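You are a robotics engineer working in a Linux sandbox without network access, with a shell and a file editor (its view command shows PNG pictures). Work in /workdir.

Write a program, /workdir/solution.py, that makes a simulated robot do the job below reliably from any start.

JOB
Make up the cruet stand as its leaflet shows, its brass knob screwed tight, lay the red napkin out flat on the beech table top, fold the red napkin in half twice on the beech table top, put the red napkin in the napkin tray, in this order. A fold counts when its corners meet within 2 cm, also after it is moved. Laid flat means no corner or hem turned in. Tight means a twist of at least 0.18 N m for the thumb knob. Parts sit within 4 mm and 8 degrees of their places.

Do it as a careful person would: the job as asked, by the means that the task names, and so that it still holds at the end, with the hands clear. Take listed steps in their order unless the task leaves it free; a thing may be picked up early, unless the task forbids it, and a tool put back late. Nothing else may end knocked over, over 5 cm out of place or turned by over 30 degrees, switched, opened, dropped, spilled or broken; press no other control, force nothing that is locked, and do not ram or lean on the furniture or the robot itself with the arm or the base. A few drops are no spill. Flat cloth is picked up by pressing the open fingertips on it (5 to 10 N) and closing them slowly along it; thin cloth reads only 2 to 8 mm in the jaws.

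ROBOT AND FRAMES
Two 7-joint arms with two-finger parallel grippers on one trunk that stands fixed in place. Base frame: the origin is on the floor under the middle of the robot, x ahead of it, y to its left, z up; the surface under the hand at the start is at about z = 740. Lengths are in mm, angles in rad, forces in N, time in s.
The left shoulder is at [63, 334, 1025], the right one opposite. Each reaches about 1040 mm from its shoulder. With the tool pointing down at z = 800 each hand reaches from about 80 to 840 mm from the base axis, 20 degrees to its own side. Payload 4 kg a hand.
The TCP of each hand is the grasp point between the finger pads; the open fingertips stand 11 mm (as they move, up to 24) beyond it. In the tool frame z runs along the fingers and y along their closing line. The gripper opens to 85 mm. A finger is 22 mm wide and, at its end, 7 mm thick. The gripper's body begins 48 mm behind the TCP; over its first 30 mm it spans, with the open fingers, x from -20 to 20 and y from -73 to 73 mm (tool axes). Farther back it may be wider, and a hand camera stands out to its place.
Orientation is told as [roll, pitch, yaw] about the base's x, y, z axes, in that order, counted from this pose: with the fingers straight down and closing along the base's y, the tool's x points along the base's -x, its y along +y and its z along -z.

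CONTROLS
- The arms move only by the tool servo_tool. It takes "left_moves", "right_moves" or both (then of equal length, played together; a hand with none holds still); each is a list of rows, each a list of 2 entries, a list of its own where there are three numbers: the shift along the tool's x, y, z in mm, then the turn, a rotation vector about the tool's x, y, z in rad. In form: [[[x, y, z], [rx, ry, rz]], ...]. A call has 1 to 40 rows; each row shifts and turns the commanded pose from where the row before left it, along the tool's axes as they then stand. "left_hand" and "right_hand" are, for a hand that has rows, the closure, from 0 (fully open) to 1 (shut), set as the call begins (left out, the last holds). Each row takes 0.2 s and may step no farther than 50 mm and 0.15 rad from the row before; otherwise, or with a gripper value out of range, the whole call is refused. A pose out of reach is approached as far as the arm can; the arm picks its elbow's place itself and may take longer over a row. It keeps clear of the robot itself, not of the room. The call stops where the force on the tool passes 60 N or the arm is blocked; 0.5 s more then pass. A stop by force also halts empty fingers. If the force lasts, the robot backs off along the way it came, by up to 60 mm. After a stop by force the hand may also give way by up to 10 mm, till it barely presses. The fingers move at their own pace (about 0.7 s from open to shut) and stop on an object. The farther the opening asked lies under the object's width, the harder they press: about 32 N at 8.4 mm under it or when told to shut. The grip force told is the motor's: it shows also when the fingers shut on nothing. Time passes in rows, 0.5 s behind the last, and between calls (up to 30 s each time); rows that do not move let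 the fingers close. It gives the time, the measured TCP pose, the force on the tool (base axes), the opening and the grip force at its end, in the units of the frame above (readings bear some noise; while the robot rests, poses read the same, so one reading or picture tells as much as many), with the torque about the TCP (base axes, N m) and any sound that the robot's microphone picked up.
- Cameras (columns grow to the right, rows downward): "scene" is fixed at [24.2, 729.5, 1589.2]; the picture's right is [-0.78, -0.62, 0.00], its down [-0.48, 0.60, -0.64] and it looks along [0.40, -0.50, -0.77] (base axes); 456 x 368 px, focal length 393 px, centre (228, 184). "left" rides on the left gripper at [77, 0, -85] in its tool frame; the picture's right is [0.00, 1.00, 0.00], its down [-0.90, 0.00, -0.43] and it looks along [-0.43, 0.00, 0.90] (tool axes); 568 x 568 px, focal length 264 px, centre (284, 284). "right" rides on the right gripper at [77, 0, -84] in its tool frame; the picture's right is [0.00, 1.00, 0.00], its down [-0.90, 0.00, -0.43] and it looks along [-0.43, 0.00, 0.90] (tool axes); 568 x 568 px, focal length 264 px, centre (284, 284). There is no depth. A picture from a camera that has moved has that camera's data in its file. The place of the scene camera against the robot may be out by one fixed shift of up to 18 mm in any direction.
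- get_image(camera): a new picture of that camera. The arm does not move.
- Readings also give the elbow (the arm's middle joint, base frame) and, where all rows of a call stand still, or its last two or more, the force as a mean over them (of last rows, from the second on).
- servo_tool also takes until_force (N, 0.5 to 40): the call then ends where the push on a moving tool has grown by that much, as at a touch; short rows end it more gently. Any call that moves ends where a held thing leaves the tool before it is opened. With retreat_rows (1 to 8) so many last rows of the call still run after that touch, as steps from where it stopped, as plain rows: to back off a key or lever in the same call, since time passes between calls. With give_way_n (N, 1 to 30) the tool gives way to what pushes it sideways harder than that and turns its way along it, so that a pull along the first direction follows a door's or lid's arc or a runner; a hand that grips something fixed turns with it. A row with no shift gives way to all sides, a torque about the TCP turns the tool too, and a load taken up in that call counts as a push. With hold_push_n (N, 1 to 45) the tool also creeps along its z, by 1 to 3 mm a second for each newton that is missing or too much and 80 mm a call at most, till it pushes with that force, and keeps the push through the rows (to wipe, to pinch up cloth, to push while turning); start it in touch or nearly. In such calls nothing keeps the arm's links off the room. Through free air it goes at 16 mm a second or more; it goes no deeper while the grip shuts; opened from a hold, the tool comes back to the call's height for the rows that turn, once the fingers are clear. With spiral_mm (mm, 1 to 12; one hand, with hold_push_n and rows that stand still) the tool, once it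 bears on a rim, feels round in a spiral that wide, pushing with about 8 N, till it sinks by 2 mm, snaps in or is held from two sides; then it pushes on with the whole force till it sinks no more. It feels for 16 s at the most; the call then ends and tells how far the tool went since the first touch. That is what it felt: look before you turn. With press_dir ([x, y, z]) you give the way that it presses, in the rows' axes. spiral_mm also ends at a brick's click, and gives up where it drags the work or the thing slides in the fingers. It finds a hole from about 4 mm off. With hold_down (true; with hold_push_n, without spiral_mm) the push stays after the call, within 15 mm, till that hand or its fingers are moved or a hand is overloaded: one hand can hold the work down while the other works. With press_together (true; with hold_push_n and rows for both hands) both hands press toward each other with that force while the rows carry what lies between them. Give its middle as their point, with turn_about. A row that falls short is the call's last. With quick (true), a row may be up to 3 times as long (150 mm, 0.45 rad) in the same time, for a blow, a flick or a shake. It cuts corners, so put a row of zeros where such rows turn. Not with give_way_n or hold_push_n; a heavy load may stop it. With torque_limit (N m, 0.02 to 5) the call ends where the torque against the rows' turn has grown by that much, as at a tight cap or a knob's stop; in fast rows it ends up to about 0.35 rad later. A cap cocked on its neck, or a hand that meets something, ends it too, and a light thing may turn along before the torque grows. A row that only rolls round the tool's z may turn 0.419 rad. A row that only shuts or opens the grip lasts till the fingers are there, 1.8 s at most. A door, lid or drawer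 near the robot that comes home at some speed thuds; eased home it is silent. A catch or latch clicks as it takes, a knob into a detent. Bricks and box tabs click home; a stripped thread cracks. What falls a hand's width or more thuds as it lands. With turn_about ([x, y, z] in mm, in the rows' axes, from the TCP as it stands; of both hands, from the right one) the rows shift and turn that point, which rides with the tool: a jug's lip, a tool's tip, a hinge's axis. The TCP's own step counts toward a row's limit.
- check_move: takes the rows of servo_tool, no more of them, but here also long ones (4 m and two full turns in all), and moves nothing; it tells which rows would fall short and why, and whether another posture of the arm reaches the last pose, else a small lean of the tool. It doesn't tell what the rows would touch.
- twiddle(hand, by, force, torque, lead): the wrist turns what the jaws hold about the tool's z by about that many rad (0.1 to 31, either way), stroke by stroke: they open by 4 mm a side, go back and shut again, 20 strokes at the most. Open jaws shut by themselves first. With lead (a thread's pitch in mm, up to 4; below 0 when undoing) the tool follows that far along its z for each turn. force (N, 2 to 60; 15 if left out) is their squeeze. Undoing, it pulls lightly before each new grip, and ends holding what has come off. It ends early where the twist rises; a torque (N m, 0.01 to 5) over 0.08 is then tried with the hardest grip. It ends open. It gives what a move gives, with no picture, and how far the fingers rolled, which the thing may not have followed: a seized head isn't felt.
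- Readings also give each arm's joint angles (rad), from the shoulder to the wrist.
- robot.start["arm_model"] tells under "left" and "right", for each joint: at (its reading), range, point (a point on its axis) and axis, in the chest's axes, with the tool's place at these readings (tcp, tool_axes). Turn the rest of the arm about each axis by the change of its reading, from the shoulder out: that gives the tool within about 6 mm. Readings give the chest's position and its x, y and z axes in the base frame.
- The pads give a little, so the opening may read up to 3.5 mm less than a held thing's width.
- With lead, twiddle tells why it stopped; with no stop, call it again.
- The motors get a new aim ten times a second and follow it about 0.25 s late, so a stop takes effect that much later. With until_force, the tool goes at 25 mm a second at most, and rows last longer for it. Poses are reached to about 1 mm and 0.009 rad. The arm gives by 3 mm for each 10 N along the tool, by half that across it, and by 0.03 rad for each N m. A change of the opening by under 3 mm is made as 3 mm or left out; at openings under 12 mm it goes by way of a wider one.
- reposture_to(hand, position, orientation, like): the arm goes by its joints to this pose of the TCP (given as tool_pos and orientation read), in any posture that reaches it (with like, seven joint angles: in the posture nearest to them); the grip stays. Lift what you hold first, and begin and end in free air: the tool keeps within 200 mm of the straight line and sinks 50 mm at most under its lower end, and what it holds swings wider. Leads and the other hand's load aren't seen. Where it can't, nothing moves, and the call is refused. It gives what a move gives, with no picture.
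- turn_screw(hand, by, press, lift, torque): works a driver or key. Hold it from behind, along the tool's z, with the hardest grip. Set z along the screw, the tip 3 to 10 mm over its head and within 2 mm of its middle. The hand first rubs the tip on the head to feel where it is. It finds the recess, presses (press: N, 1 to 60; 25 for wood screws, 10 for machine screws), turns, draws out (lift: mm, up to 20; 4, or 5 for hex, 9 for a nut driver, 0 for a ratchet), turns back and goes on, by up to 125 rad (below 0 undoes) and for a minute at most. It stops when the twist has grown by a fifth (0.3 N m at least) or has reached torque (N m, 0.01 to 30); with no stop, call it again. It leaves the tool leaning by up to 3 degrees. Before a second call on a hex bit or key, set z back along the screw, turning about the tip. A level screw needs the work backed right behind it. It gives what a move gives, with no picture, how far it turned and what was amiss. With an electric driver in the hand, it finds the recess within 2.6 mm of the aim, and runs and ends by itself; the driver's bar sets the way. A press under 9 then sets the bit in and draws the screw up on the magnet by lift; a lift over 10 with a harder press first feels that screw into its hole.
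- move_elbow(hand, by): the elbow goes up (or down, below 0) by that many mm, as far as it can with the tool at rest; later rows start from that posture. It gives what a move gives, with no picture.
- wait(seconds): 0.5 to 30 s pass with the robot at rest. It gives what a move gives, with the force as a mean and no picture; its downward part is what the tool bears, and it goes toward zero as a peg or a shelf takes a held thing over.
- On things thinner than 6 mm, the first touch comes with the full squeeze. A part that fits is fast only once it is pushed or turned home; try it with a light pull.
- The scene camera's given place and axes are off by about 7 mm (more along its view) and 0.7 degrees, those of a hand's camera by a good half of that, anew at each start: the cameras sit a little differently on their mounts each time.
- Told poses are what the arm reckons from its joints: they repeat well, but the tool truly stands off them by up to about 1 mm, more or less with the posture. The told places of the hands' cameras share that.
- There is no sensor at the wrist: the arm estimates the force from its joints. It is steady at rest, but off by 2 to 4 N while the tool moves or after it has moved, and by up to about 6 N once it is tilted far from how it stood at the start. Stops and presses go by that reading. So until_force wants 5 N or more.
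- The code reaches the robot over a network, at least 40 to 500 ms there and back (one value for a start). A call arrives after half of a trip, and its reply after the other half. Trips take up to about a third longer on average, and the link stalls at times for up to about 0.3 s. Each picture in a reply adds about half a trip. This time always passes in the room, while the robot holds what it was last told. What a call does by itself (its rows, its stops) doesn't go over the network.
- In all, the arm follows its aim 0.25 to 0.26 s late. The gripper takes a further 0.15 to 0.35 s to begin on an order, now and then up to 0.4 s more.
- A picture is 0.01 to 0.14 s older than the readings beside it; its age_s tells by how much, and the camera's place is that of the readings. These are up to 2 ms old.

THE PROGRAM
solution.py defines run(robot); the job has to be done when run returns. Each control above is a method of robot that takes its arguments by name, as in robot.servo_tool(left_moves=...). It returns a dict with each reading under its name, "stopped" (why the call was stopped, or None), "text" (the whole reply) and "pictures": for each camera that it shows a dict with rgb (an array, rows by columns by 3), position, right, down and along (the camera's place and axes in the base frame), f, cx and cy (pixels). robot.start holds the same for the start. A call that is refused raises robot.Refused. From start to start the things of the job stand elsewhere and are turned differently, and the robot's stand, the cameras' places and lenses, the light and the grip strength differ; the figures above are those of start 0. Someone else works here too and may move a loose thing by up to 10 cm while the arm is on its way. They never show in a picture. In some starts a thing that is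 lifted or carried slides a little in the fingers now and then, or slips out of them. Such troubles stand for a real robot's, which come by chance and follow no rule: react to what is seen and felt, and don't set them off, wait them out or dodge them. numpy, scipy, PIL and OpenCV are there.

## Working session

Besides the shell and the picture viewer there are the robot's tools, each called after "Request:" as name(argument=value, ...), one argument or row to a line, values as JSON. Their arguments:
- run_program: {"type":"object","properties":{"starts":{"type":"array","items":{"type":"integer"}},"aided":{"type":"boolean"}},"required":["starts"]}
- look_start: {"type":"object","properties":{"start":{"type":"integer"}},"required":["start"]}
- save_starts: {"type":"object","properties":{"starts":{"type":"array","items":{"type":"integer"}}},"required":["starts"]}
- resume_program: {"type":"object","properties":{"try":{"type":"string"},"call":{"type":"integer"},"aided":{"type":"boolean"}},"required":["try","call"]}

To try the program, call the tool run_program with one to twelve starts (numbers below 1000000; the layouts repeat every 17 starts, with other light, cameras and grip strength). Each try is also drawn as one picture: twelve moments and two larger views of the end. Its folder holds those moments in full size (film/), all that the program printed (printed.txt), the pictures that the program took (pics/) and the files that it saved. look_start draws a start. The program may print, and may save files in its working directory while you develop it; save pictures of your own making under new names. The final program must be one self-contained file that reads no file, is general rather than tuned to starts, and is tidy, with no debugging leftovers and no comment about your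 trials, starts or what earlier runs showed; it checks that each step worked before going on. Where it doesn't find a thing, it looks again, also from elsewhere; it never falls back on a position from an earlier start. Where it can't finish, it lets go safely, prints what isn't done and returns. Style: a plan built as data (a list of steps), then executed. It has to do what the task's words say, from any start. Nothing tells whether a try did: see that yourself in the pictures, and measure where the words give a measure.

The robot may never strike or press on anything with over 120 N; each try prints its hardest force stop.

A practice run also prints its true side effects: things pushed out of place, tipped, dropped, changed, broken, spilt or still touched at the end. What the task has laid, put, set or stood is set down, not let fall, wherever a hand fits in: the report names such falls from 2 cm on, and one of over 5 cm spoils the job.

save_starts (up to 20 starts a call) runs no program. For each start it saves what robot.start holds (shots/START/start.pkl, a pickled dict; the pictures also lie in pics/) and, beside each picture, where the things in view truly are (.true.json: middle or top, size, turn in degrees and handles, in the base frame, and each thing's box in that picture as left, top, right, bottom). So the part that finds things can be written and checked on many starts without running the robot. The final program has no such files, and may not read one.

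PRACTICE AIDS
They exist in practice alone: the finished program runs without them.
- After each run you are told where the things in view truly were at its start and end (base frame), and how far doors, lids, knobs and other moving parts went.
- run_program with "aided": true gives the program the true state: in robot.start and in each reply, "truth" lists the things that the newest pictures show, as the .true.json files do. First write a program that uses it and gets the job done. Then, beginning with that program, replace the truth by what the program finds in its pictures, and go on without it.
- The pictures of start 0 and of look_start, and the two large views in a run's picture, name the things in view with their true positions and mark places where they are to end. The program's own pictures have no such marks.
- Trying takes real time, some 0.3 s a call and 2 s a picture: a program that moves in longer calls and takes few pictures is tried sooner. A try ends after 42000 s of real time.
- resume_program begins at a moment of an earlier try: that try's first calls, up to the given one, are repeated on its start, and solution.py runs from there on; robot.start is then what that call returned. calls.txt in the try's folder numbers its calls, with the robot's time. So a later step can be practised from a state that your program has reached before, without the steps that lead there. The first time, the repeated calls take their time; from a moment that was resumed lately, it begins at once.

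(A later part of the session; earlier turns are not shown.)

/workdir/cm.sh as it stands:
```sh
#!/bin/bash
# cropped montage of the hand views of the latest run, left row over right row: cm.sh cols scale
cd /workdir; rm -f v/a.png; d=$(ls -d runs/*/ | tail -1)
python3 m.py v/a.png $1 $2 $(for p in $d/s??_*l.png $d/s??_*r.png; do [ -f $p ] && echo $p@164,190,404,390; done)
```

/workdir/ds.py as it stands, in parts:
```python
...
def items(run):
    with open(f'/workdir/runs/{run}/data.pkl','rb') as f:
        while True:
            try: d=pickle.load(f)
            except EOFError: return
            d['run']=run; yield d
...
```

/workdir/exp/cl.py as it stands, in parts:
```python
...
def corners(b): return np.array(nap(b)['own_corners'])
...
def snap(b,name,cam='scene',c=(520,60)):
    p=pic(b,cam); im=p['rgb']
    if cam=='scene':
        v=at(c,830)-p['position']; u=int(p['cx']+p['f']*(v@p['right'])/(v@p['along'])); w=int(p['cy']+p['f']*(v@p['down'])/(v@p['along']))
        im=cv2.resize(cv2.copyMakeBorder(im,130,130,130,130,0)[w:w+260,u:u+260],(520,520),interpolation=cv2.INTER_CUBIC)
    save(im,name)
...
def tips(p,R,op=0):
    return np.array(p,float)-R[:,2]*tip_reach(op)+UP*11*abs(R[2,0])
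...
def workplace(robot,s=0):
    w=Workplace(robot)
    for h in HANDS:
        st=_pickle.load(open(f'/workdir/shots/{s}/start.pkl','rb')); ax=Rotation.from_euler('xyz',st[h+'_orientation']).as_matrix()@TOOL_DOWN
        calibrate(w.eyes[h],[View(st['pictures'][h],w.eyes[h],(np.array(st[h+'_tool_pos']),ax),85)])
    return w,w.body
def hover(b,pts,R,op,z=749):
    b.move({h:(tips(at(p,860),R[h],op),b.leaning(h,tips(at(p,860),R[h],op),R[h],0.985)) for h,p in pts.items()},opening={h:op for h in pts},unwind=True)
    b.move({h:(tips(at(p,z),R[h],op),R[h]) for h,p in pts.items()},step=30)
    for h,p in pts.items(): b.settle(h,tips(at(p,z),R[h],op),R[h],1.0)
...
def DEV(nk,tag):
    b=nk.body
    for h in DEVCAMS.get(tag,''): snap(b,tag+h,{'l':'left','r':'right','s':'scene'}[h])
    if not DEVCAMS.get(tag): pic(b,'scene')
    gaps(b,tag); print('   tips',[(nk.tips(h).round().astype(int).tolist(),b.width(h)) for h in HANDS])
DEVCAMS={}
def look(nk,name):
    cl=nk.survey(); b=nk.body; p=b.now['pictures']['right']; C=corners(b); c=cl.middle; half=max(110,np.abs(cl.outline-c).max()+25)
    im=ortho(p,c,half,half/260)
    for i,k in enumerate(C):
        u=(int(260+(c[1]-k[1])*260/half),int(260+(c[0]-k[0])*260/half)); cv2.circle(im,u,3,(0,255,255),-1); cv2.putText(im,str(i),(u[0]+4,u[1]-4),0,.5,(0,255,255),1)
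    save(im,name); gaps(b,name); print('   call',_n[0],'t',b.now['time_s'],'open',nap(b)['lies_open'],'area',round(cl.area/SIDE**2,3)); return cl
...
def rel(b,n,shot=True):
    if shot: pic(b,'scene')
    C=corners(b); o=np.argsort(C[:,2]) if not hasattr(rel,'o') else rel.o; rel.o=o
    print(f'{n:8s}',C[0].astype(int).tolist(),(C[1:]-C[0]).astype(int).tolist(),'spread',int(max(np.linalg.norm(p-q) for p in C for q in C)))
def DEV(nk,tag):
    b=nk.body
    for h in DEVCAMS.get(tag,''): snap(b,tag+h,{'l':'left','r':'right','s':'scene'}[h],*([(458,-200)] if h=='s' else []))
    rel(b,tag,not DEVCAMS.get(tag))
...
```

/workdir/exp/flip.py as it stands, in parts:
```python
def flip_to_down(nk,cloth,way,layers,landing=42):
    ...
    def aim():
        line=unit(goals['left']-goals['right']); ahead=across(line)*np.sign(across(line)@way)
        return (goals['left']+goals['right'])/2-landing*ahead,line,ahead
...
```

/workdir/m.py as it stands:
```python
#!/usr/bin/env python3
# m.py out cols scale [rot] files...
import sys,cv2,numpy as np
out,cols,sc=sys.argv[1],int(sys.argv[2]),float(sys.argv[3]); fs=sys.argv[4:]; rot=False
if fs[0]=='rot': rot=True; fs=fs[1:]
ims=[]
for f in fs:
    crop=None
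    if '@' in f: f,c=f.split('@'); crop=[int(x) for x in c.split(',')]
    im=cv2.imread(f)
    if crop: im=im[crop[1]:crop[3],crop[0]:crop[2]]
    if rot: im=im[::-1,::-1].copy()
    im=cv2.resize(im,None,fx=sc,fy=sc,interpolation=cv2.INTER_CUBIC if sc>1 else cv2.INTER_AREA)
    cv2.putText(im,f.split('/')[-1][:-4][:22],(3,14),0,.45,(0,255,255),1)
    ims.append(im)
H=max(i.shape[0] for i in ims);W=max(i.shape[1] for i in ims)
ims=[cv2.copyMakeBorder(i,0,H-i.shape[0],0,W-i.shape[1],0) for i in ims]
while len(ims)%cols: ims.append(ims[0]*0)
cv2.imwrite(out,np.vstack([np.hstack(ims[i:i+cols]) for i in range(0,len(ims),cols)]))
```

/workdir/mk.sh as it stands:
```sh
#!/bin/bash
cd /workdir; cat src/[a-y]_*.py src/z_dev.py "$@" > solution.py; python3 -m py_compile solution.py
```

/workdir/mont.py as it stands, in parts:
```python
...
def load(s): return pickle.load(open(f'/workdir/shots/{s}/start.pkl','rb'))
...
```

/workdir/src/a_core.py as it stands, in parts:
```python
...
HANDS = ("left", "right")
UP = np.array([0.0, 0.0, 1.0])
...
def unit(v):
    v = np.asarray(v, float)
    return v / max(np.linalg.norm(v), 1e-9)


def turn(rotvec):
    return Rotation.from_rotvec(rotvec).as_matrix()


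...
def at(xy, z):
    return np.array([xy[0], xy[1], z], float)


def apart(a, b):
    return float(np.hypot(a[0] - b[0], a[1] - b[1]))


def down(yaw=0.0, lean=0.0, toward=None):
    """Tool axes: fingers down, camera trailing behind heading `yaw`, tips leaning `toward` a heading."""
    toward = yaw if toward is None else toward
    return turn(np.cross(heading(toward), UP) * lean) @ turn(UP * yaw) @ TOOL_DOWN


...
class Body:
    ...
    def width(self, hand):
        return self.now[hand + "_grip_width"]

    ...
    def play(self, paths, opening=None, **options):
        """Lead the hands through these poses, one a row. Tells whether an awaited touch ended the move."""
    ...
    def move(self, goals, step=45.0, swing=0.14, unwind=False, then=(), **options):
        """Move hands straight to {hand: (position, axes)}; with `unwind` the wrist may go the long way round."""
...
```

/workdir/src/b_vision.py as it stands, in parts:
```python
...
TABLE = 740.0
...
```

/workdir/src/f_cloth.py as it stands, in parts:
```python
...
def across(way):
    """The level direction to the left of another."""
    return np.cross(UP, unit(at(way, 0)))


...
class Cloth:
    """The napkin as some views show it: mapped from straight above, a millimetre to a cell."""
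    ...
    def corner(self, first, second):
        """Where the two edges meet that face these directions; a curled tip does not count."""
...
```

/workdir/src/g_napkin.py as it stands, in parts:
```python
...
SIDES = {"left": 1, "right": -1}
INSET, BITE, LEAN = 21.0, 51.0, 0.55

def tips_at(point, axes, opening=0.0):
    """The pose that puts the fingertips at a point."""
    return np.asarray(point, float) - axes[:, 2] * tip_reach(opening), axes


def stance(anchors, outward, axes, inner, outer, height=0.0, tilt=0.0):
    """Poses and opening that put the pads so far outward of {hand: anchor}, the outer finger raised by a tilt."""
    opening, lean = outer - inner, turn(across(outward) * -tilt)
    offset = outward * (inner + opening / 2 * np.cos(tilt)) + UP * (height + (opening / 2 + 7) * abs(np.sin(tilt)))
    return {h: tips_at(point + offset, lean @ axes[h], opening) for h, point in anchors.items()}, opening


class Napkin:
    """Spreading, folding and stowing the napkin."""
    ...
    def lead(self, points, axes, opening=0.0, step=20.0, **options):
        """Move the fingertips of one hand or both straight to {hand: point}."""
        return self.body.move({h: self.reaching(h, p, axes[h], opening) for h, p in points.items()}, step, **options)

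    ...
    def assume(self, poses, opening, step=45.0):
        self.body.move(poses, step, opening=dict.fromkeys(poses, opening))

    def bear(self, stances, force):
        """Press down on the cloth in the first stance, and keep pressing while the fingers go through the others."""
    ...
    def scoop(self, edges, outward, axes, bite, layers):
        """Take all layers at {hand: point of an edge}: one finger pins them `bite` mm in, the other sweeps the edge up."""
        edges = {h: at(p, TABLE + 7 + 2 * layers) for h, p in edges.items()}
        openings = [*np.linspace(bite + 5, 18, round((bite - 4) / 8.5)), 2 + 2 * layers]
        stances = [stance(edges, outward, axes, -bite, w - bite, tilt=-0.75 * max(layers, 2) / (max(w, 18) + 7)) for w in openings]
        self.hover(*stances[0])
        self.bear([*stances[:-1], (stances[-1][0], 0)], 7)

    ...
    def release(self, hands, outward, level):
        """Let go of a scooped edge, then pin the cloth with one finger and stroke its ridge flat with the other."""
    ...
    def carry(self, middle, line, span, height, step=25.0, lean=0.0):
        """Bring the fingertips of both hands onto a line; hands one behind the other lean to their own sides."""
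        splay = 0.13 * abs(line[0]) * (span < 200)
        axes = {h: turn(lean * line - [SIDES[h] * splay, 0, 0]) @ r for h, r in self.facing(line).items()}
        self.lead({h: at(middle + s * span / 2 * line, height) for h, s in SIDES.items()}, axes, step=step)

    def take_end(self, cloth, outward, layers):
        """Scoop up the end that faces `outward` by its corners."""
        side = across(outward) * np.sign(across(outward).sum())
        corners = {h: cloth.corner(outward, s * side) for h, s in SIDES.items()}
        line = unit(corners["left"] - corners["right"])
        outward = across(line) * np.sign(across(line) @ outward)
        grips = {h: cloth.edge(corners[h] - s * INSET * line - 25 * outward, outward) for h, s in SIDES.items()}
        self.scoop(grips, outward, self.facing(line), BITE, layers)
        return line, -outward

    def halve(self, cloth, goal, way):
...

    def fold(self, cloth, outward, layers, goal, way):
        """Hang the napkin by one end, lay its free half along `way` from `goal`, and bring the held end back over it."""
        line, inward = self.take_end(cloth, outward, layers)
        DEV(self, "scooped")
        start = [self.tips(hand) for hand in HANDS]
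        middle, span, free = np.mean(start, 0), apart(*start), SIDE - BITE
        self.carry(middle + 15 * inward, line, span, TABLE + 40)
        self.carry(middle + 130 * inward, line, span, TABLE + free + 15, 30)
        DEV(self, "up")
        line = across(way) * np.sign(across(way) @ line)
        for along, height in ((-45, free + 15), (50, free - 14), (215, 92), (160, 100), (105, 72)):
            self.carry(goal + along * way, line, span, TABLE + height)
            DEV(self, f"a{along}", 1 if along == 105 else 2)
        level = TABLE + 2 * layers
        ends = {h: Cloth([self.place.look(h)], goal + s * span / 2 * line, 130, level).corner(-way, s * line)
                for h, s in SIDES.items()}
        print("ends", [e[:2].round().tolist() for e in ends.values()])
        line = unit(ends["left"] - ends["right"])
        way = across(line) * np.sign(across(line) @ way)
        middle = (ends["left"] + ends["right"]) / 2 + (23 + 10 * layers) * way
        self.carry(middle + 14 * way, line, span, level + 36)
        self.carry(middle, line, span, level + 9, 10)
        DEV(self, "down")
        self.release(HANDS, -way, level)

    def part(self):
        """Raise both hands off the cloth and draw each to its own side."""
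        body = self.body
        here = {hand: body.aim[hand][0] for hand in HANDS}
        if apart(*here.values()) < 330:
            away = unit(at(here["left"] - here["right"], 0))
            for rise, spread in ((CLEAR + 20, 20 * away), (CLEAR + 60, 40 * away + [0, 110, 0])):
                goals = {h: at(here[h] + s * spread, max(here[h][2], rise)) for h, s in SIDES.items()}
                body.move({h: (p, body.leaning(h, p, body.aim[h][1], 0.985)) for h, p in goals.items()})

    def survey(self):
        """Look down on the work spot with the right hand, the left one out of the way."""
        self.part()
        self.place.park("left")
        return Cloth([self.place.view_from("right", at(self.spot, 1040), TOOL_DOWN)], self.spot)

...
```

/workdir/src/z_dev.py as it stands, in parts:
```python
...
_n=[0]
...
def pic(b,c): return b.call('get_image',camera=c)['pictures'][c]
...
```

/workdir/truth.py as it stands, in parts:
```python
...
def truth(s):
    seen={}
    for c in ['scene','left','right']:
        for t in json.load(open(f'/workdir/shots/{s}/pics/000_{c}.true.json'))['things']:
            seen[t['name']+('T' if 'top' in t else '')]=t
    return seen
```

View /workdir/v/a.png

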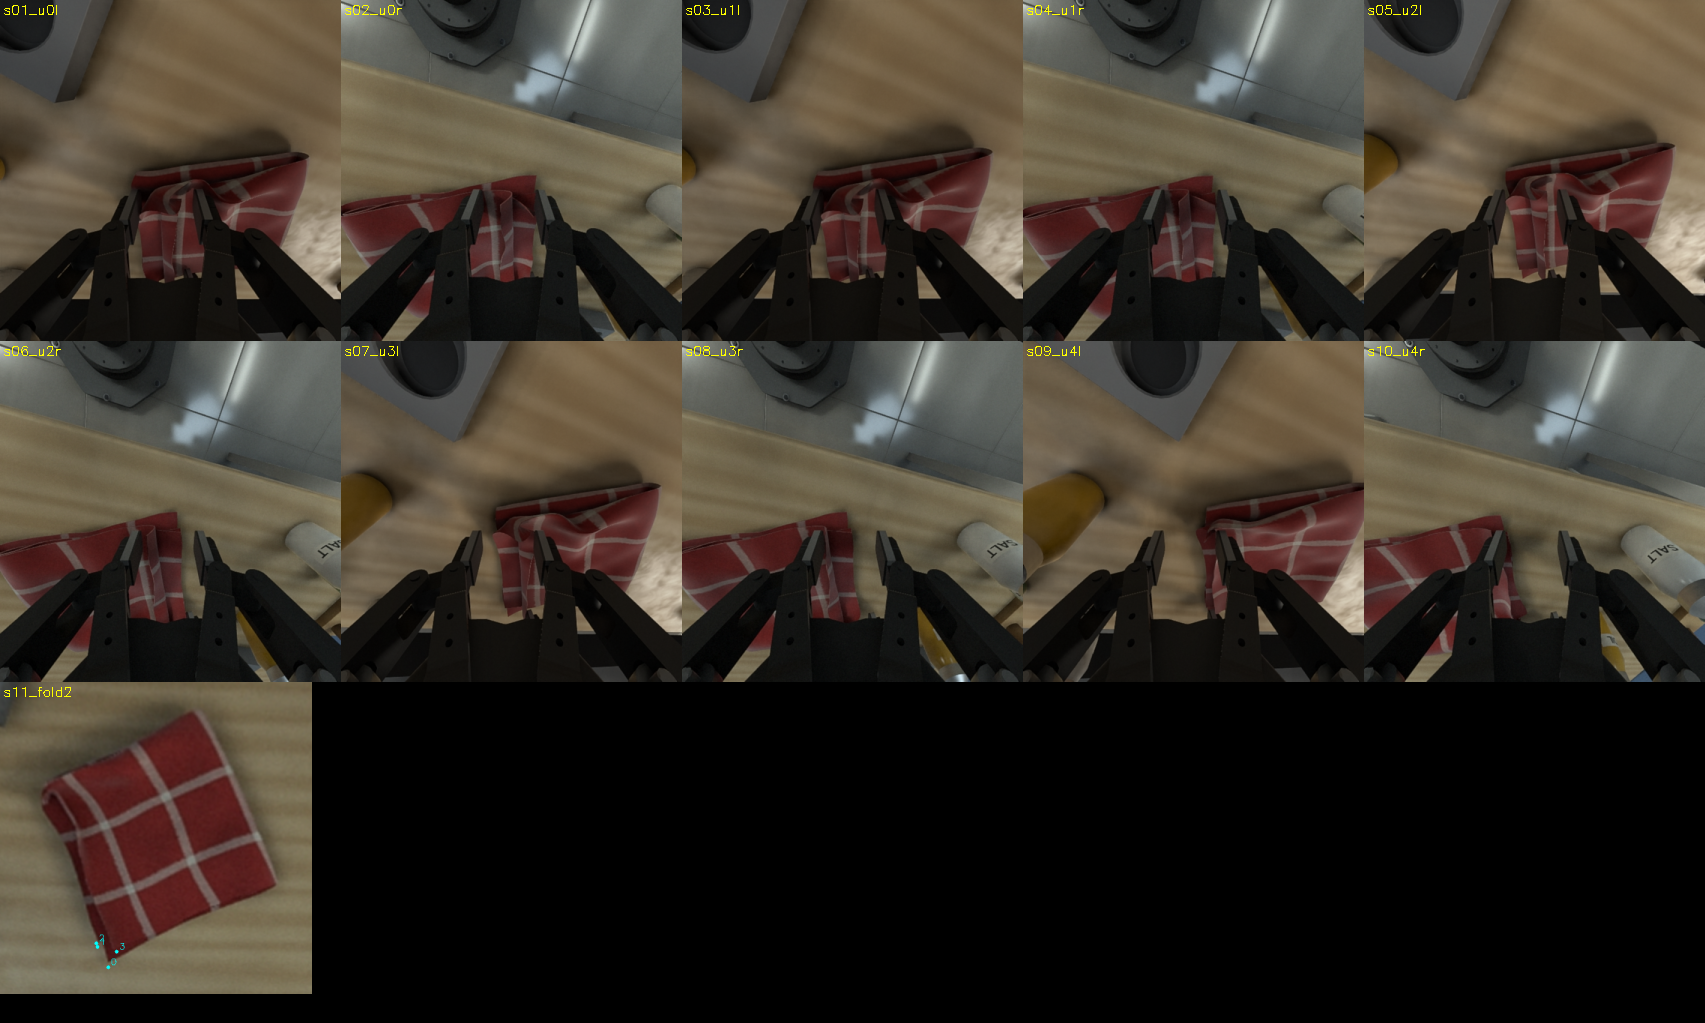

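```bash
cd /workdir && cat > exp/h2.py <<'E'
def leaned(nk,held,axes,ahead,s,h,lean,op=0):
    return {k:tips_at(p+s*ahead+h*UP,turn(across(ahead)*lean)@axes[k],op) for k,p in held.items()}
def regrip(nk,ahead,level):
    b=nk.body
    held, axes = {h: at(nk.tips(h), level) for h in HANDS}, {h: b.aim[h][1] for h in HANDS}
    for i,(inner,outer,height,step) in enumerate(((-4,36,1,4),(3,36,1,3),(11,32,5,3),(16,27,8,3))):
        nk.assume(*stance(held,ahead,axes,inner,outer,height),step); DEV(nk,f'u{i}')
    nk.assume(leaned(nk,held,axes,ahead,21,8,0),0); b.play({h:[b.aim[h]]*2 for h in HANDS},dict.fromkeys(HANDS,0)); DEV(nk,'shut'); print([b.width(h) for h in HANDS],_n[0])
    b.move(leaned(nk,held,axes,ahead,32,12,0.55),10); DEV(nk,'pulled')
    nk.assume(b.aim,22); DEV(nk,'opened')
    b.move(leaned(nk,held,axes,ahead,60,45,0.55),12); b.move(leaned(nk,held,axes,ahead,50,100,0))
DEVCAMS.update(scooped='lr',u0='lr',u3='lr',shut='lr',pulled='lr')
def run(robot):
    w,b=workplace(robot); nk=Napkin(w); X,Y=np.eye(3)[:2]
    nk.spot=np.array([460.,80,741]); cl=nk.survey()
    ahead,level=flip_to_down(nk,cl,-Y,2)
    regrip(nk,ahead,level)
    nk.spot=np.array([460.,0,741]); cl=look(nk,'fold2'); rel(b,'end',False)
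E
./mk.sh exp/cl.py exp/flip.py exp/h2.py; sed -n 206,212p runs/075_start0/calls.txt
```

```text
206 466.0 s servo_tool
207 469.3 s servo_tool
208 477.1 s servo_tool
209 478.2 s servo_tool
210 478.5 s get_image
211 480.7 s servo_tool
212 486.3 s servo_tool
```

Request:
resume_program(
  try="075_start0",
  call=210,
  aided=true,
)

```text
start 0: the program ran to its end; ended at 555 s after 53 calls; force stops 0; side effects: none; picture: runs/077_start0/film.png
truly, at the start (base frame, mm): cruet stand middle [625.0, 358.0, 803.0], turned -108.0 degrees; handle post middle [487.0, 543.0, 796.0], turned -90.0 degrees; salt shaker middle [344.0, 370.0, 778.0], turned -42.0 degrees; pepper shaker middle [376.0, 288.0, 778.0], turned 62.0 degrees; sesame oil cruet middle [481.0, 378.0, 784.0], turned -110.0 degrees; rice vinegar cruet middle [376.0, 443.0, 784.0], turned -11.0 degrees; thumb knob middle [441.0, 585.0, 751.0], turned -153.0 degrees; red napkin middle [765.0, -213.0, 770.0], its own corners [[749.0, -84.0, 759.0], [663.0, -251.0, 756.0], [801.0, -341.0, 757.0], [862.0, -172.0, 757.0]], 32% lying open; beech table top top [648.0, 100.0, 740.0], turned -90.0 degrees; napkin tray top [458.0, -220.0, 745.0], turned -90.0 degrees; napkin tray middle [458.0, -220.0, 754.0], turned -90.0 degrees; peg board middle [457.0, 543.0, 755.0], turned -90.0 degrees; leaflet middle [848.0, 332.0, 873.0], turned -89.0 degrees
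truly, at the end (base frame, mm): cruet stand middle [625.0, 358.0, 803.0], turned -108.0 degrees; handle post middle [487.0, 543.0, 796.0], turned -90.0 degrees; salt shaker middle [344.0, 370.0, 778.0], turned -42.0 degrees; pepper shaker middle [335.0, 536.0, 778.0], turned 61.0 degrees; sesame oil cruet middle [481.0, 378.0, 784.0], turned -110.0 degrees; rice vinegar cruet middle [376.0, 443.0, 784.0], turned -11.0 degrees; thumb knob middle [441.0, 585.0, 751.0], turned -153.0 degrees; red napkin middle [455.0, -18.0, 746.0], its own corners [[367.0, -69.0, 748.0], [378.0, -104.0, 748.0], [376.0, -83.0, 741.0], [384.0, -83.0, 741.0]], 27% lying open; beech table top top [648.0, 100.0, 740.0], turned -90.0 degrees; napkin tray top [456.0, -234.0, 745.0], turned -90.0 degrees; peg board middle [457.0, 543.0, 755.0], turned -90.0 degrees; napkin tray middle [456.0, -234.0, 754.0], turned -90.0 degrees
scooped  [[377, 186, 760], [379, 190, 762], [377, -83, 741], [385, -82, 741]]
   tips [([510, 175, 742], 4.0), ([399, 185, 742], 5.9)]
again left [521.2 -93.  744. ] [-13.3  -3.6   3. ]
again right [377.3 -83.9 744. ] [-2.4  0.8  3. ]
above    [[376, 2, 825], [381, 1, 831], [375, -83, 741], [383, -83, 741]]
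down     [371, -43, 770] [[4, -1, 6], [4, -41, -29], [12, -40, -29]] spread 53
   tips [([507, -50, 754], 4.0), ([395, -43, 755], 2.3)]
down at call 27
u0       [367, -53, 752] [[21, -13, 28], [8, -30, -11], [16, -30, -11]] spread 44
u1       [367, -56, 750] [[22, -7, 27], [8, -27, -9], [16, -27, -9]] spread 43
u2       [367, -56, 750] [[23, -1, 28], [8, -27, -9], [16, -27, -9]] spread 47
u3       [366, -57, 749] [[26, -4, 31], [9, -27, -8], [17, -26, -8]] spread 48
shut     [367, -57, 749] [[28, -7, 30], [8, -26, -8], [16, -26, -8]] spread 46
[2.3, 8.2] 41
pulled   [368, -65, 760] [[26, -21, 21], [8, -18, -19], [16, -18, -19]] spread 43
opened   [367, -66, 753] [[21, -13, 26], [9, -17, -12], [17, -17, -12]] spread 40
fold2    [[367, -69, 748], [378, -104, 748], [376, -83, 741], [384, -83, 741]] gaps [36, 8, 23, 22, 18, 22]
   call 53 t 554.0 open 0.27 area 0.254
end      [367, -69, 748] [[11, -35, 0], [9, -14, -7], [17, -14, -7]] spread 36
```

```bash
cd /workdir && d=runs/077_start0; python3 m.py v/a.png 6 1.1 $(for p in $d/s??_*l.png; do echo $p@164,190,404,390; done) $d/s11_fold2.png@140,140,380,340 $(for p in $d/s??_*r.png; do echo $p@164,190,404,390; done); python3 m.py v/b.png 1 0.8 $d/s11_fold2.png
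```

```text
(no output)
```

View /workdir/v/a.png

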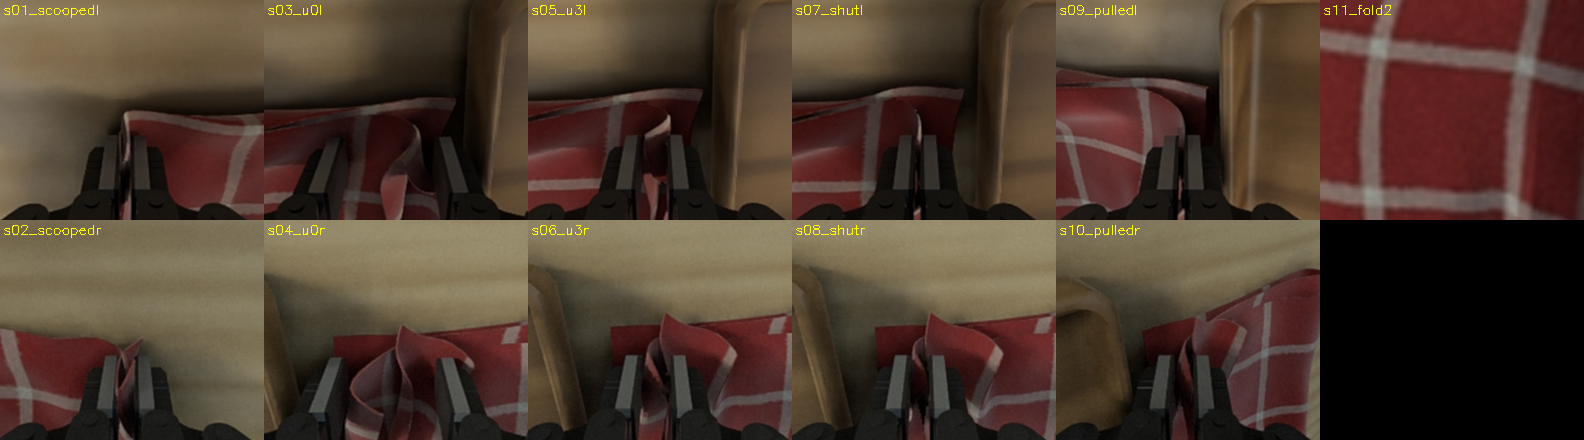

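View /workdir/v/b.png

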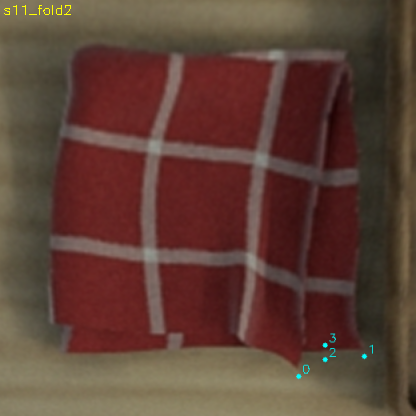

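```bash
cd /workdir; cat > exp/h3.py <<'E'
def run(robot):
    w,b=workplace(robot); nk=Napkin(w); X,Y=np.eye(3)[:2]
    R={'right':down(0)}
    for bite in (24,28,33):
        pic(b,'scene'); C=corners(b); e=at([C[0,0]+21,max(C[0,1],C[1,1])],741); print('bite',bite,C.astype(int).tolist())
        edges={'right':at(e,TABLE+11)}
        ops=[*np.linspace(bite+5,12,4),6]
        st=[stance(edges,Y,R,-bite,w_-bite,tilt=-1.5/(max(w_,18)+7)) for w_ in ops]
        nk.hover(*st[0]); nk.bear([*st[:-1],(st[-1][0],0)],7)
        snap(b,f'b{bite}r','right'); print('  shut',corners(b)[:2].astype(int).tolist(),b.width('right'),nk.tips('right').round())
        t=nk.tips('right'); nk.lead({'right':t+[0,8,25]},R); snap(b,f'l{bite}r','right'); print('  up',corners(b)[:2].astype(int).tolist(),b.width('right'))
        nk.lead({'right':t+[0,14,8]},R); nk.release(['right'],Y,TABLE)
E
./mk.sh exp/cl.py exp/h3.py
```

```text
(no output)
```

Request:
resume_program(
  try="075_start0",
  call=210,
  aided=true,
)

```text
start 0: the program ran to its end; ended at 580 s after 78 calls; force stops 0; side effects: none; picture: runs/078_start0/film.png
truly, at the start (base frame, mm): cruet stand middle [625.0, 358.0, 803.0], turned -108.0 degrees; handle post middle [487.0, 543.0, 796.0], turned -90.0 degrees; salt shaker middle [344.0, 370.0, 778.0], turned -42.0 degrees; pepper shaker middle [376.0, 288.0, 778.0], turned 62.0 degrees; sesame oil cruet middle [481.0, 378.0, 784.0], turned -110.0 degrees; rice vinegar cruet middle [376.0, 443.0, 784.0], turned -11.0 degrees; thumb knob middle [441.0, 585.0, 751.0], turned -153.0 degrees; red napkin middle [765.0, -213.0, 770.0], its own corners [[749.0, -84.0, 759.0], [663.0, -251.0, 756.0], [801.0, -341.0, 757.0], [862.0, -172.0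, 757.0]], 32% lying open; beech table top top [648.0, 100.0, 740.0], turned -90.0 degrees; napkin tray top [458.0, -220.0, 745.0], turned -90.0 degrees; napkin tray middle [458.0, -220.0, 754.0], turned -90.0 degrees; peg board middle [457.0, 543.0, 755.0], turned -90.0 degrees; leaflet middle [848.0, 332.0, 873.0], turned -89.0 degrees
truly, at the end (base frame, mm): cruet stand middle [625.0, 358.0, 803.0], turned -108.0 degrees; handle post middle [487.0, 543.0, 796.0], turned -90.0 degrees; salt shaker middle [344.0, 370.0, 778.0], turned -42.0 degrees; pepper shaker middle [335.0, 536.0, 778.0], turned 61.0 degrees; sesame oil cruet middle [481.0, 378.0, 784.0], turned -110.0 degrees; rice vinegar cruet middle [376.0, 443.0, 784.0], turned -11.0 degrees; thumb knob middle [441.0, 585.0, 751.0], turned -153.0 degrees; red napkin middle [445.0, 113.0, 743.0], its own corners [[376.0, 273.0, 745.0], [378.0, 269.0, 754.0], [351.0, -28.0, 741.0], [368.0, -39.0, 741.0]], 51% lying open; beech table top top [648.0, 100.0, 740.0], turned -90.0 degrees; napkin tray top [458.0, -220.0, 745.0], turned -90.0 degrees; peg board middle [457.0, 543.0, 755.0], turned -90.0 degrees
bite 24 [[379, 235, 745], [382, 231, 751], [377, -84, 741], [385, -83, 741]]
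  shut [[380, 220, 740], [384, 214, 758]] 1.7 [400. 213. 742.]
  up [[379, 224, 745], [384, 219, 778]] 1.7
bite 28 [[377, 234, 744], [382, 244, 751], [367, -68, 741], [382, -76, 741]]
  shut [[380, 220, 754], [395, 220, 757]] 2.6 [398. 218. 742.]
  up [[379, 226, 775], [394, 226, 777]] 2.6
bite 33 [[374, 254, 744], [380, 260, 750], [362, -52, 741], [377, -60, 741]]
  shut [[379, 230, 752], [390, 231, 755]] 2.6 [395. 230. 742.]
  up [[378, 236, 773], [390, 237, 776]] 2.6
```

```bash
cd /workdir && ./cm.sh 6 1.2; grep -o "w[0-9.]* g[0-9.]*" runs/078_start0/log.txt | tr '\n' ' ' | cut -c1-900
```

```text
w29.0 g0.0 w29.0 g0.0 w29.0 g0.1 w29.7 g0.3 w24.1 g1.1 w17.5 g2.4 w12.9 g2.8 w1.7 g10.0 w1.7 g9.8 w1.7 g9.7 w29.7 g0.0 w29.7 g0.0 w49.5 g0.0 w49.5 g0.0 w50.5 g1.1 w51.2 g0.9 w46.9 g1.2 w39.9 g1.7 w51.2 g1.4 w60.4 g0.8 w71.0 g1.0 w70.3 g0.0 w70.3 g0.3 w33.7 g0.0 w33.7 g0.1 w33.7 g0.1 w33.7 g0.1 w34.0 g1.0 w26.1 g1.1 w18.5 g0.9 w12.5 g1.1 w2.6 g31.4 w2.6 g31.7 w2.3 g31.6 w29.7 g0.0 w29.7 g0.1 w50.8 g0.0 w50.8 g0.1 w51.2 g0.5 w51.2 g0.6 w46.5 g1.0 w39.6 g0.8 w50.2 g0.2 w60.7 g0.5 w71.3 g0.5 w71.0 g0.0 w70.3 g0.1 w37.6 g0.0 w37.6 g0.0 w37.6 g0.0 w38.0 g1.2 w29.0 g0.2 w19.5 g1.2 w9.6 g1.2 w2.6 g12.1 w2.6 g12.0 w2.6 g11.3 w29.7 g0.1 w30.0 g0.0 w50.2 g0.1 w50.2 g0.1 w50.5 g0.6 w50.8 g0.9 w46.9 g0.6 w39.6 g1.3 w50.8 g0.9 w60.1 g0.5 w70.3 g1.4 w70.0 g0.1 
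```

View /workdir/v/a.png

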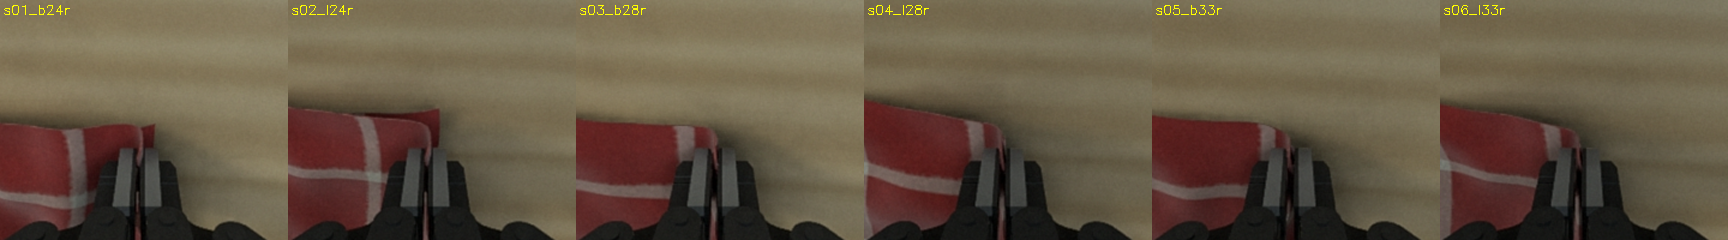

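```bash
cd /workdir; cp src/g_napkin.py exp/old_slay2.txt; python3 - <<'E'
import re
p='src/g_napkin.py'; s=open(p).read()
a=s.index('    def fold(self'); b=s.index('    def part(self')
s=s[:a]+'''    def fold(self, cloth, way, layers):
        """Take the napkin by one end and carry that along `way` onto the other end."""
        side, top = across(way) * np.sign(across(way).sum()), TABLE + 2 * layers
        goals = {h: cloth.corner(way, s * side) for h, s in SIDES.items()}
        first_line = self.take_end(cloth, -way, layers)
        DEV(self, "scooped")
        held = [self.tips(hand) for hand in HANDS]
        start, span = np.mean(held, 0), apart(*held)

        def landing():
            line = unit(goals["left"] - goals["right"])
            ahead = across(line) * np.sign(across(line) @ way)
            return (goals["left"] + goals["right"]) / 2 - TAB * ahead, line, ahead

        end, line, ahead = landing()
        for share, height in ((0.07, 24), (0.5, 0.43 * apart(start, end)), (0.8, 66)):
            self.carry(start + share * (end - start), unit(first_line + share * (line - first_line)), span, top + height)
        for hand, sign in SIDES.items():
            seen = Cloth([self.place.look(hand)], goals[hand], 130, top).corner(ahead, sign * line)
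            print("again", hand, seen.round(1), (seen - goals[hand]).round(1))
            if apart(seen, goals[hand]) < 20:
                goals[hand] = seen
        DEV(self, "above")
        end, line, ahead = landing()
        self.carry(end - 14 * ahead, line, span, top + 32)
        self.carry(end, line, span, top + 2 * layers + 5, 10)
        DEV(self, "down")
        self.unhand(HANDS, ahead)

    def unhand(self, hands, outward):
        """Let go of an upturned edge and brush it down."""
        held, axes = {h: self.tips(h) for h in hands}, {h: self.body.aim[h][1] for h in hands}
        for inner, height, step in ((-4, 0, 4), (24, 2, 8), (24, 60, 30)):
            self.assume(*stance(held, outward, axes, inner, inner + 32, height), step)
            DEV(self, f"u{inner}_{height}")

'''+s[b:]
s=s.replace("INSET, BITE, LEAN = 21.0, 51.0, 0.55","INSET, BITE, TAB, LEAN = 21.0, 31.0, 16.0, 0.55")
s=s.replace("        return line, -outward\n","        return line\n")
s=s.replace("openings = [*np.linspace(bite + 5, 18, round((bite - 4) / 8.5)), 2 + 2 * layers]","openings = [*np.linspace(bite + 5, 12, round((bite + 2) / 8.5)), 2 + 2 * layers]")
open(p,'w').write(s)
E
cat > exp/h4.py <<'E'
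DEVCAMS.update({'scooped':'lr','down':'lr','u-4_0':'lr'})
def run(robot):
    w,b=workplace(robot); nk=Napkin(w); X,Y=np.eye(3)[:2]
    nk.spot=np.array([480.,110,741]); cl=nk.survey(); print(corners(b).astype(int).tolist())
    nk.fold(cl,-X,1)
    nk.spot=np.array([420.,110,741]); cl=look(nk,'fold1')
    nk.fold(cl,Y,2)
    nk.spot=np.array([420.,150,741]); cl=look(nk,'fold2'); rel(b,'end',False)
E
./mk.sh exp/cl.py exp/h4.py
```

```text
(no output)
```

Request:
resume_program(
  try="060_start0",
  call=173,
  aided=true,
)

```text
start 0: the program ran to its end; ended at 527 s after 75 calls; force stops 0; side effects: none; picture: runs/079_start0/film.png
truly, at the start (base frame, mm): cruet stand middle [625.0, 358.0, 803.0], turned -108.0 degrees; handle post middle [487.0, 543.0, 796.0], turned -90.0 degrees; salt shaker middle [344.0, 370.0, 778.0], turned -42.0 degrees; pepper shaker middle [376.0, 288.0, 778.0], turned 62.0 degrees; sesame oil cruet middle [481.0, 378.0, 784.0], turned -110.0 degrees; rice vinegar cruet middle [376.0, 443.0, 784.0], turned -11.0 degrees; thumb knob middle [441.0, 585.0, 751.0], turned -153.0 degrees; red napkin middle [765.0, -213.0, 770.0], its own corners [[749.0, -84.0, 759.0], [663.0, -251.0, 756.0], [801.0, -341.0, 757.0], [862.0, -172.0, 757.0]], 32% lying open; beech table top top [648.0, 100.0, 740.0], turned -90.0 degrees; napkin tray top [458.0, -220.0, 745.0], turned -90.0 degrees; napkin tray middle [458.0, -220.0, 754.0], turned -90.0 degrees; peg board middle [457.0, 543.0, 755.0], turned -90.0 degrees; leaflet middle [848.0, 332.0, 873.0], turned -89.0 degrees
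truly, at the end (base frame, mm): cruet stand middle [625.0, 358.0, 803.0], turned -108.0 degrees; handle post middle [487.0, 543.0, 796.0], turned -90.0 degrees; salt shaker middle [344.0, 370.0, 778.0], turned -42.0 degrees; pepper shaker middle [335.0, 536.0, 778.0], turned 61.0 degrees; sesame oil cruet middle [481.0, 378.0, 784.0], turned -110.0 degrees; rice vinegar cruet middle [376.0, 443.0, 784.0], turned -11.0 degrees; thumb knob middle [441.0, 585.0, 751.0], turned -153.0 degrees; red napkin middle [393.0, 193.0, 747.0], its own corners [[308.0, 272.0, 753.0], [328.0, 273.0, 742.0], [406.0, 137.0, 756.0], [322.0, 289.0, 752.0]], 27% lying open; beech table top top [648.0, 100.0, 740.0], turned -90.0 degrees; napkin tray top [458.0, -220.0, 745.0], turned -90.0 degrees; peg board middle [457.0, 543.0, 755.0], turned -90.0 degrees
[[643, 271, 741], [328, 265, 748], [323, -37, 741], [641, -44, 741]]
scooped  [[611, 269, 741], [329, 266, 748], [323, -37, 741], [613, -40, 742]]
   tips [([611, 251, 741], 2.3), ([613, -25, 741], 2.0)]
again left [324.2 265.8 742. ] [-1.4  4.4  1. ]
again right [315.7 -33.7 742. ] [-9.2  3.4  1. ]
above    [[396, 270, 807], [329, 266, 748], [317, -35, 741], [396, -41, 810]]
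down     [[341, 273, 748], [330, 269, 750], [313, -35, 741], [332, -37, 752]]
   tips [([340, 255, 748], 2.3), ([331, -22, 750], 2.0)]
u-4_0    [[320, 268, 760], [328, 272, 746], [313, -35, 741], [313, -35, 770]]
u24_2    [[311, 269, 757], [328, 272, 746], [313, -35, 741], [296, -36, 753]]
u24_60   [[317, 268, 759], [328, 272, 746], [313, -35, 741], [296, -36, 753]]
fold1    [[317, 268, 759], [328, 272, 746], [313, -35, 741], [296, -36, 753]] gaps [17, 20, 304, 307, 303, 309]
   call 39 t 476.6 open 0.51 area 0.483
scooped  [[317, 268, 759], [329, 271, 746], [316, -19, 740], [296, -21, 745]]
   tips [([429, -32, 742], 4.3), ([319, -17, 741], 2.0)]
again left [467.6 260.9 744. ] [ 2.4 -0.2  3. ]
again right [323.7 272.7 744. ] [ 8.8 -0.8  3. ]
above    [[317, 270, 759], [329, 272, 746], [427, 81, 741], [309, 195, 813]]
down     [[310, 270, 758], [329, 272, 746], [416, 120, 757], [318, 250, 756]]
   tips [([449, 246, 751], 2.0), ([340, 256, 753], 2.0)]
u-4_0    [[308, 273, 753], [328, 273, 742], [413, 119, 757], [322, 286, 757]]
u24_2    [[308, 273, 753], [328, 273, 742], [408, 138, 757], [322, 292, 747]]
u24_60   [[308, 272, 753], [328, 273, 742], [406, 137, 756], [322, 289, 752]]
fold2    [[308, 272, 753], [328, 273, 742], [406, 137, 756], [322, 289, 752]] gaps [22, 173, 22, 157, 166, 19]
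   call 75 t 526.2 open 0.27 area 0.253
end      [308, 272, 753] [[20, 1, -11], [98, -135, 3], [14, 17, -1]] spread 173
```

```bash
cd /workdir && d=runs/079_start0; python3 m.py v/a.png 7 1.0 $(for p in $d/s??_*l.png; do echo $p@164,190,404,390; done) $d/s07_fold1.png@140,140,380,340 $(for p in $d/s??_*r.png; do echo $p@164,190,404,390; done); python3 m.py v/b.png 2 0.8 $d/s*_fold?.png
```

```text
(no output)
```

View /workdir/v/a.png

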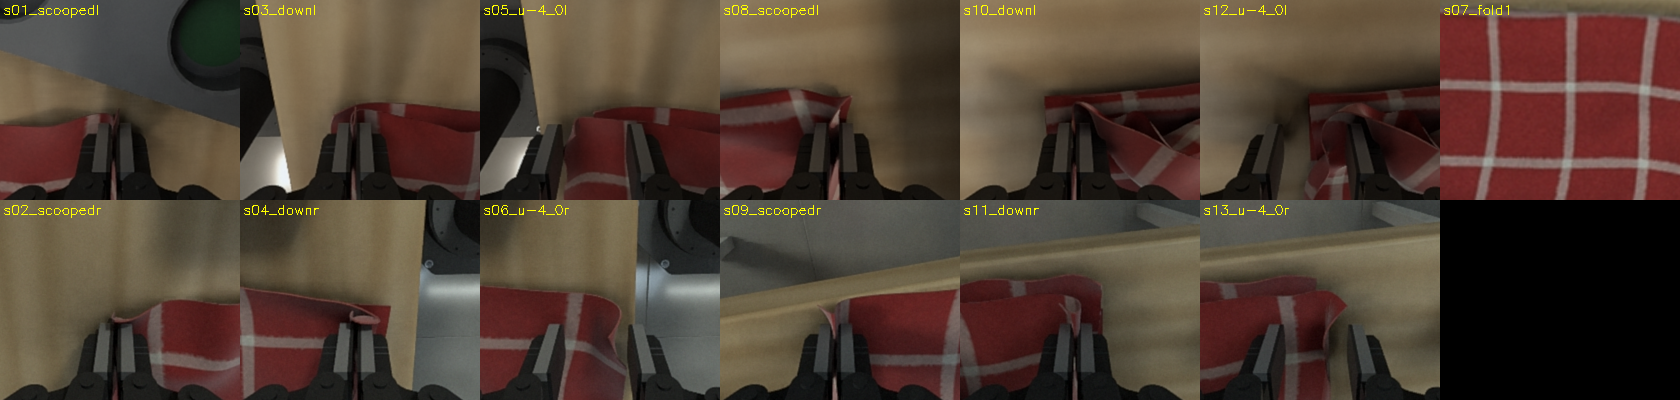

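View /workdir/v/b.png

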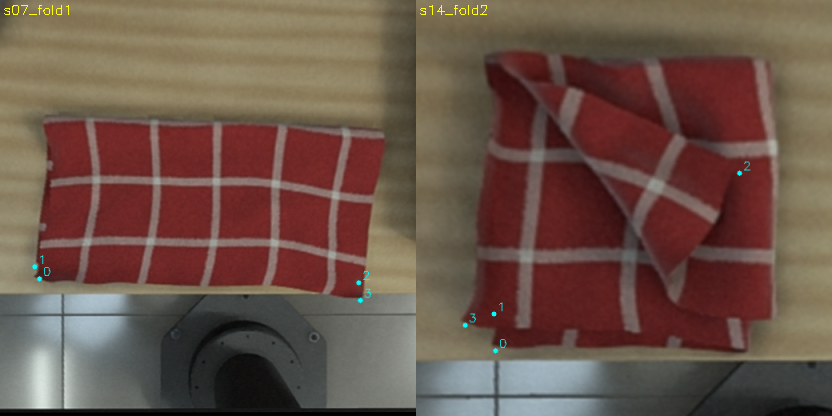

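```bash
cd /workdir; cat truth.py | head -30; python3 - <<'E'
import json,glob,numpy as np
T={}
for s in range(17):
    d={}
    for f in glob.glob(f'shots/{s}/pics/*.true.json'):
        j=json.load(open(f)); j=j if isinstance(j,list) else j.get('things',j)
        for t in j: d.setdefault((t['name'],'centre' in t),t)
    if s==0: print({k:{a:b for a,b in v.items() if a!='box'} for k,v in d.items() if 'basket' in k[0] or 'table' in k[0]})
    T[s]=d
import pickle; pickle.dump(T,open('/tmp/T.pkl','wb'))
E
```

```text
import json
def truth(s):
    seen={}
    for c in ['scene','left','right']:
        for t in json.load(open(f'/workdir/shots/{s}/pics/000_{c}.true.json'))['things']:
            seen[t['name']+('T' if 'top' in t else '')]=t
    return seen
{('beech table top', False): {'name': 'beech table top', 'top': [648.0, 100.0, 740.0], 'size': [970.0, 680.0], 'yaw': -90.0}}
```

```bash
cd /workdir && python3 - <<'E'
from truth import truth
import numpy as np
for s in range(17):
    t=truth(s); tb=t['beech table topT']['top']; n=t['red napkin']; C=np.array(n['own_corners'])
    # basket frame from the heap
    ref=np.array([(-64,113),(-80,-74),(81,-106),(74,74)],float)
    A=C[:,:2]-C[:,:2].mean(0); B=ref-ref.mean(0); ang=np.arctan2((B[:,0]*A[:,1]-B[:,1]*A[:,0]).sum(),(A*B).sum())
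    R=np.array([[np.cos(ang),-np.sin(ang)],[np.sin(ang),np.cos(ang)]]); c=C[:,:2].mean(0)-R@ref.mean(0)
    K=np.array([c+R@[a*85,b*120] for a,b in((-1,1),(-1,-1),(1,1))])
    print(s,'table',tb[:2],'front',tb[0]-340,'tray left',tb[1]-202,'v280',tb[1]+280,'basket',c.round(),round(np.degrees(ang)),'near-left corner',K[0].round(),'c0',C[0,:2],'dR c0',round(np.hypot(C[0,0]-63,C[0,1]+334)))
E
```

```text
0 table [648.0, 100.0] front 308.0 tray left -102.0 v280 380.0 basket [ 766. -213.] -22 near-left corner [732. -69.] c0 [749. -84.] dR c0 730
1 table [698.0, 50.0] front 358.0 tray left -152.0 v280 330.0 basket [ 741. -239.] 0 near-left corner [ 656. -119.] c0 [ 677. -126.] dR c0 648
2 table [648.0, 100.0] front 308.0 tray left -102.0 v280 380.0 basket [ 775. -150.] 4 near-left corner [681. -36.] c0 [703. -42.] dR c0 703
3 table [598.0, 100.0] front 258.0 tray left -102.0 v280 380.0 basket [ 734. -199.] -32 near-left corner [725. -52.] c0 [739. -69.] dR c0 726
4 table [598.0, 50.0] front 258.0 tray left -152.0 v280 330.0 basket [ 661. -243.] -6 near-left corner [ 590. -114.] c0 [ 610. -124.] dR c0 586
5 table [648.0, 0.0] front 308.0 tray left -202.0 v280 280.0 basket [ 753. -267.] -22 near-left corner [ 721. -123.] c0 [ 737. -138.] dR c0 702
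6 table [648.0, -50.0] front 308.0 tray left -252.0 v280 230.0 basket [ 813. -315.] -34 near-left corner [ 809. -168.] c0 [ 823. -186.] dR c0 774
7 table [698.0, 50.0] front 358.0 tray left -152.0 v280 330.0 basket [ 789. -299.] 2 near-left corner [ 700. -183.] c0 [ 721. -189.] dR c0 674
8 table [748.0, 0.0] front 408.0 tray left -202.0 v280 280.0 basket [ 842. -280.] 31 near-left corner [ 707. -221.] c0 [ 729. -217.] dR c0 676
9 table [698.0, -50.0] front 358.0 tray left -252.0 v280 230.0 basket [ 860. -357.] 32 near-left corner [ 724. -301.] c0 [ 746. -296.] dR c0 684
10 table [648.0, -50.0] front 308.0 tray left -252.0 v280 230.0 basket [ 722. -320.] -11 near-left corner [ 662. -186.] c0 [ 682. -197.] dR c0 634
11 table [598.0, 0.0] front 258.0 tray left -202.0 v280 280.0 basket [ 721. -228.] -14 near-left corner [667. -91.] c0 [ 686. -103.] dR c0 664
12 table [598.0, 0.0] front 258.0 tray left -202.0 v280 280.0 basket [ 720. -308.] -26 near-left corner [ 697. -163.] c0 [ 713. -179.] dR c0 668
13 table [698.0, 100.0] front 358.0 tray left -102.0 v280 380.0 basket [ 766. -114.] -16 near-left corner [717.  25.] c0 [735.  12.] dR c0 756
14 table [698.0, -50.0] front 358.0 tray left -252.0 v280 230.0 basket [ 799. -371.] -34 near-left corner [ 794. -224.] c0 [ 808. -242.] dR c0 751
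15 table [648.0, 50.0] front 308.0 tray left -152.0 v280 330.0 basket [ 724. -160.] 17 near-left corner [608. -70.] c0 [630. -71.] dR c0 625
16 table [748.0, -100.0] front 408.0 tray left -302.0 v280 180.0 basket [ 793. -383.] -4 near-left corner [ 717. -257.] c0 [ 738. -266.] dR c0 678
```

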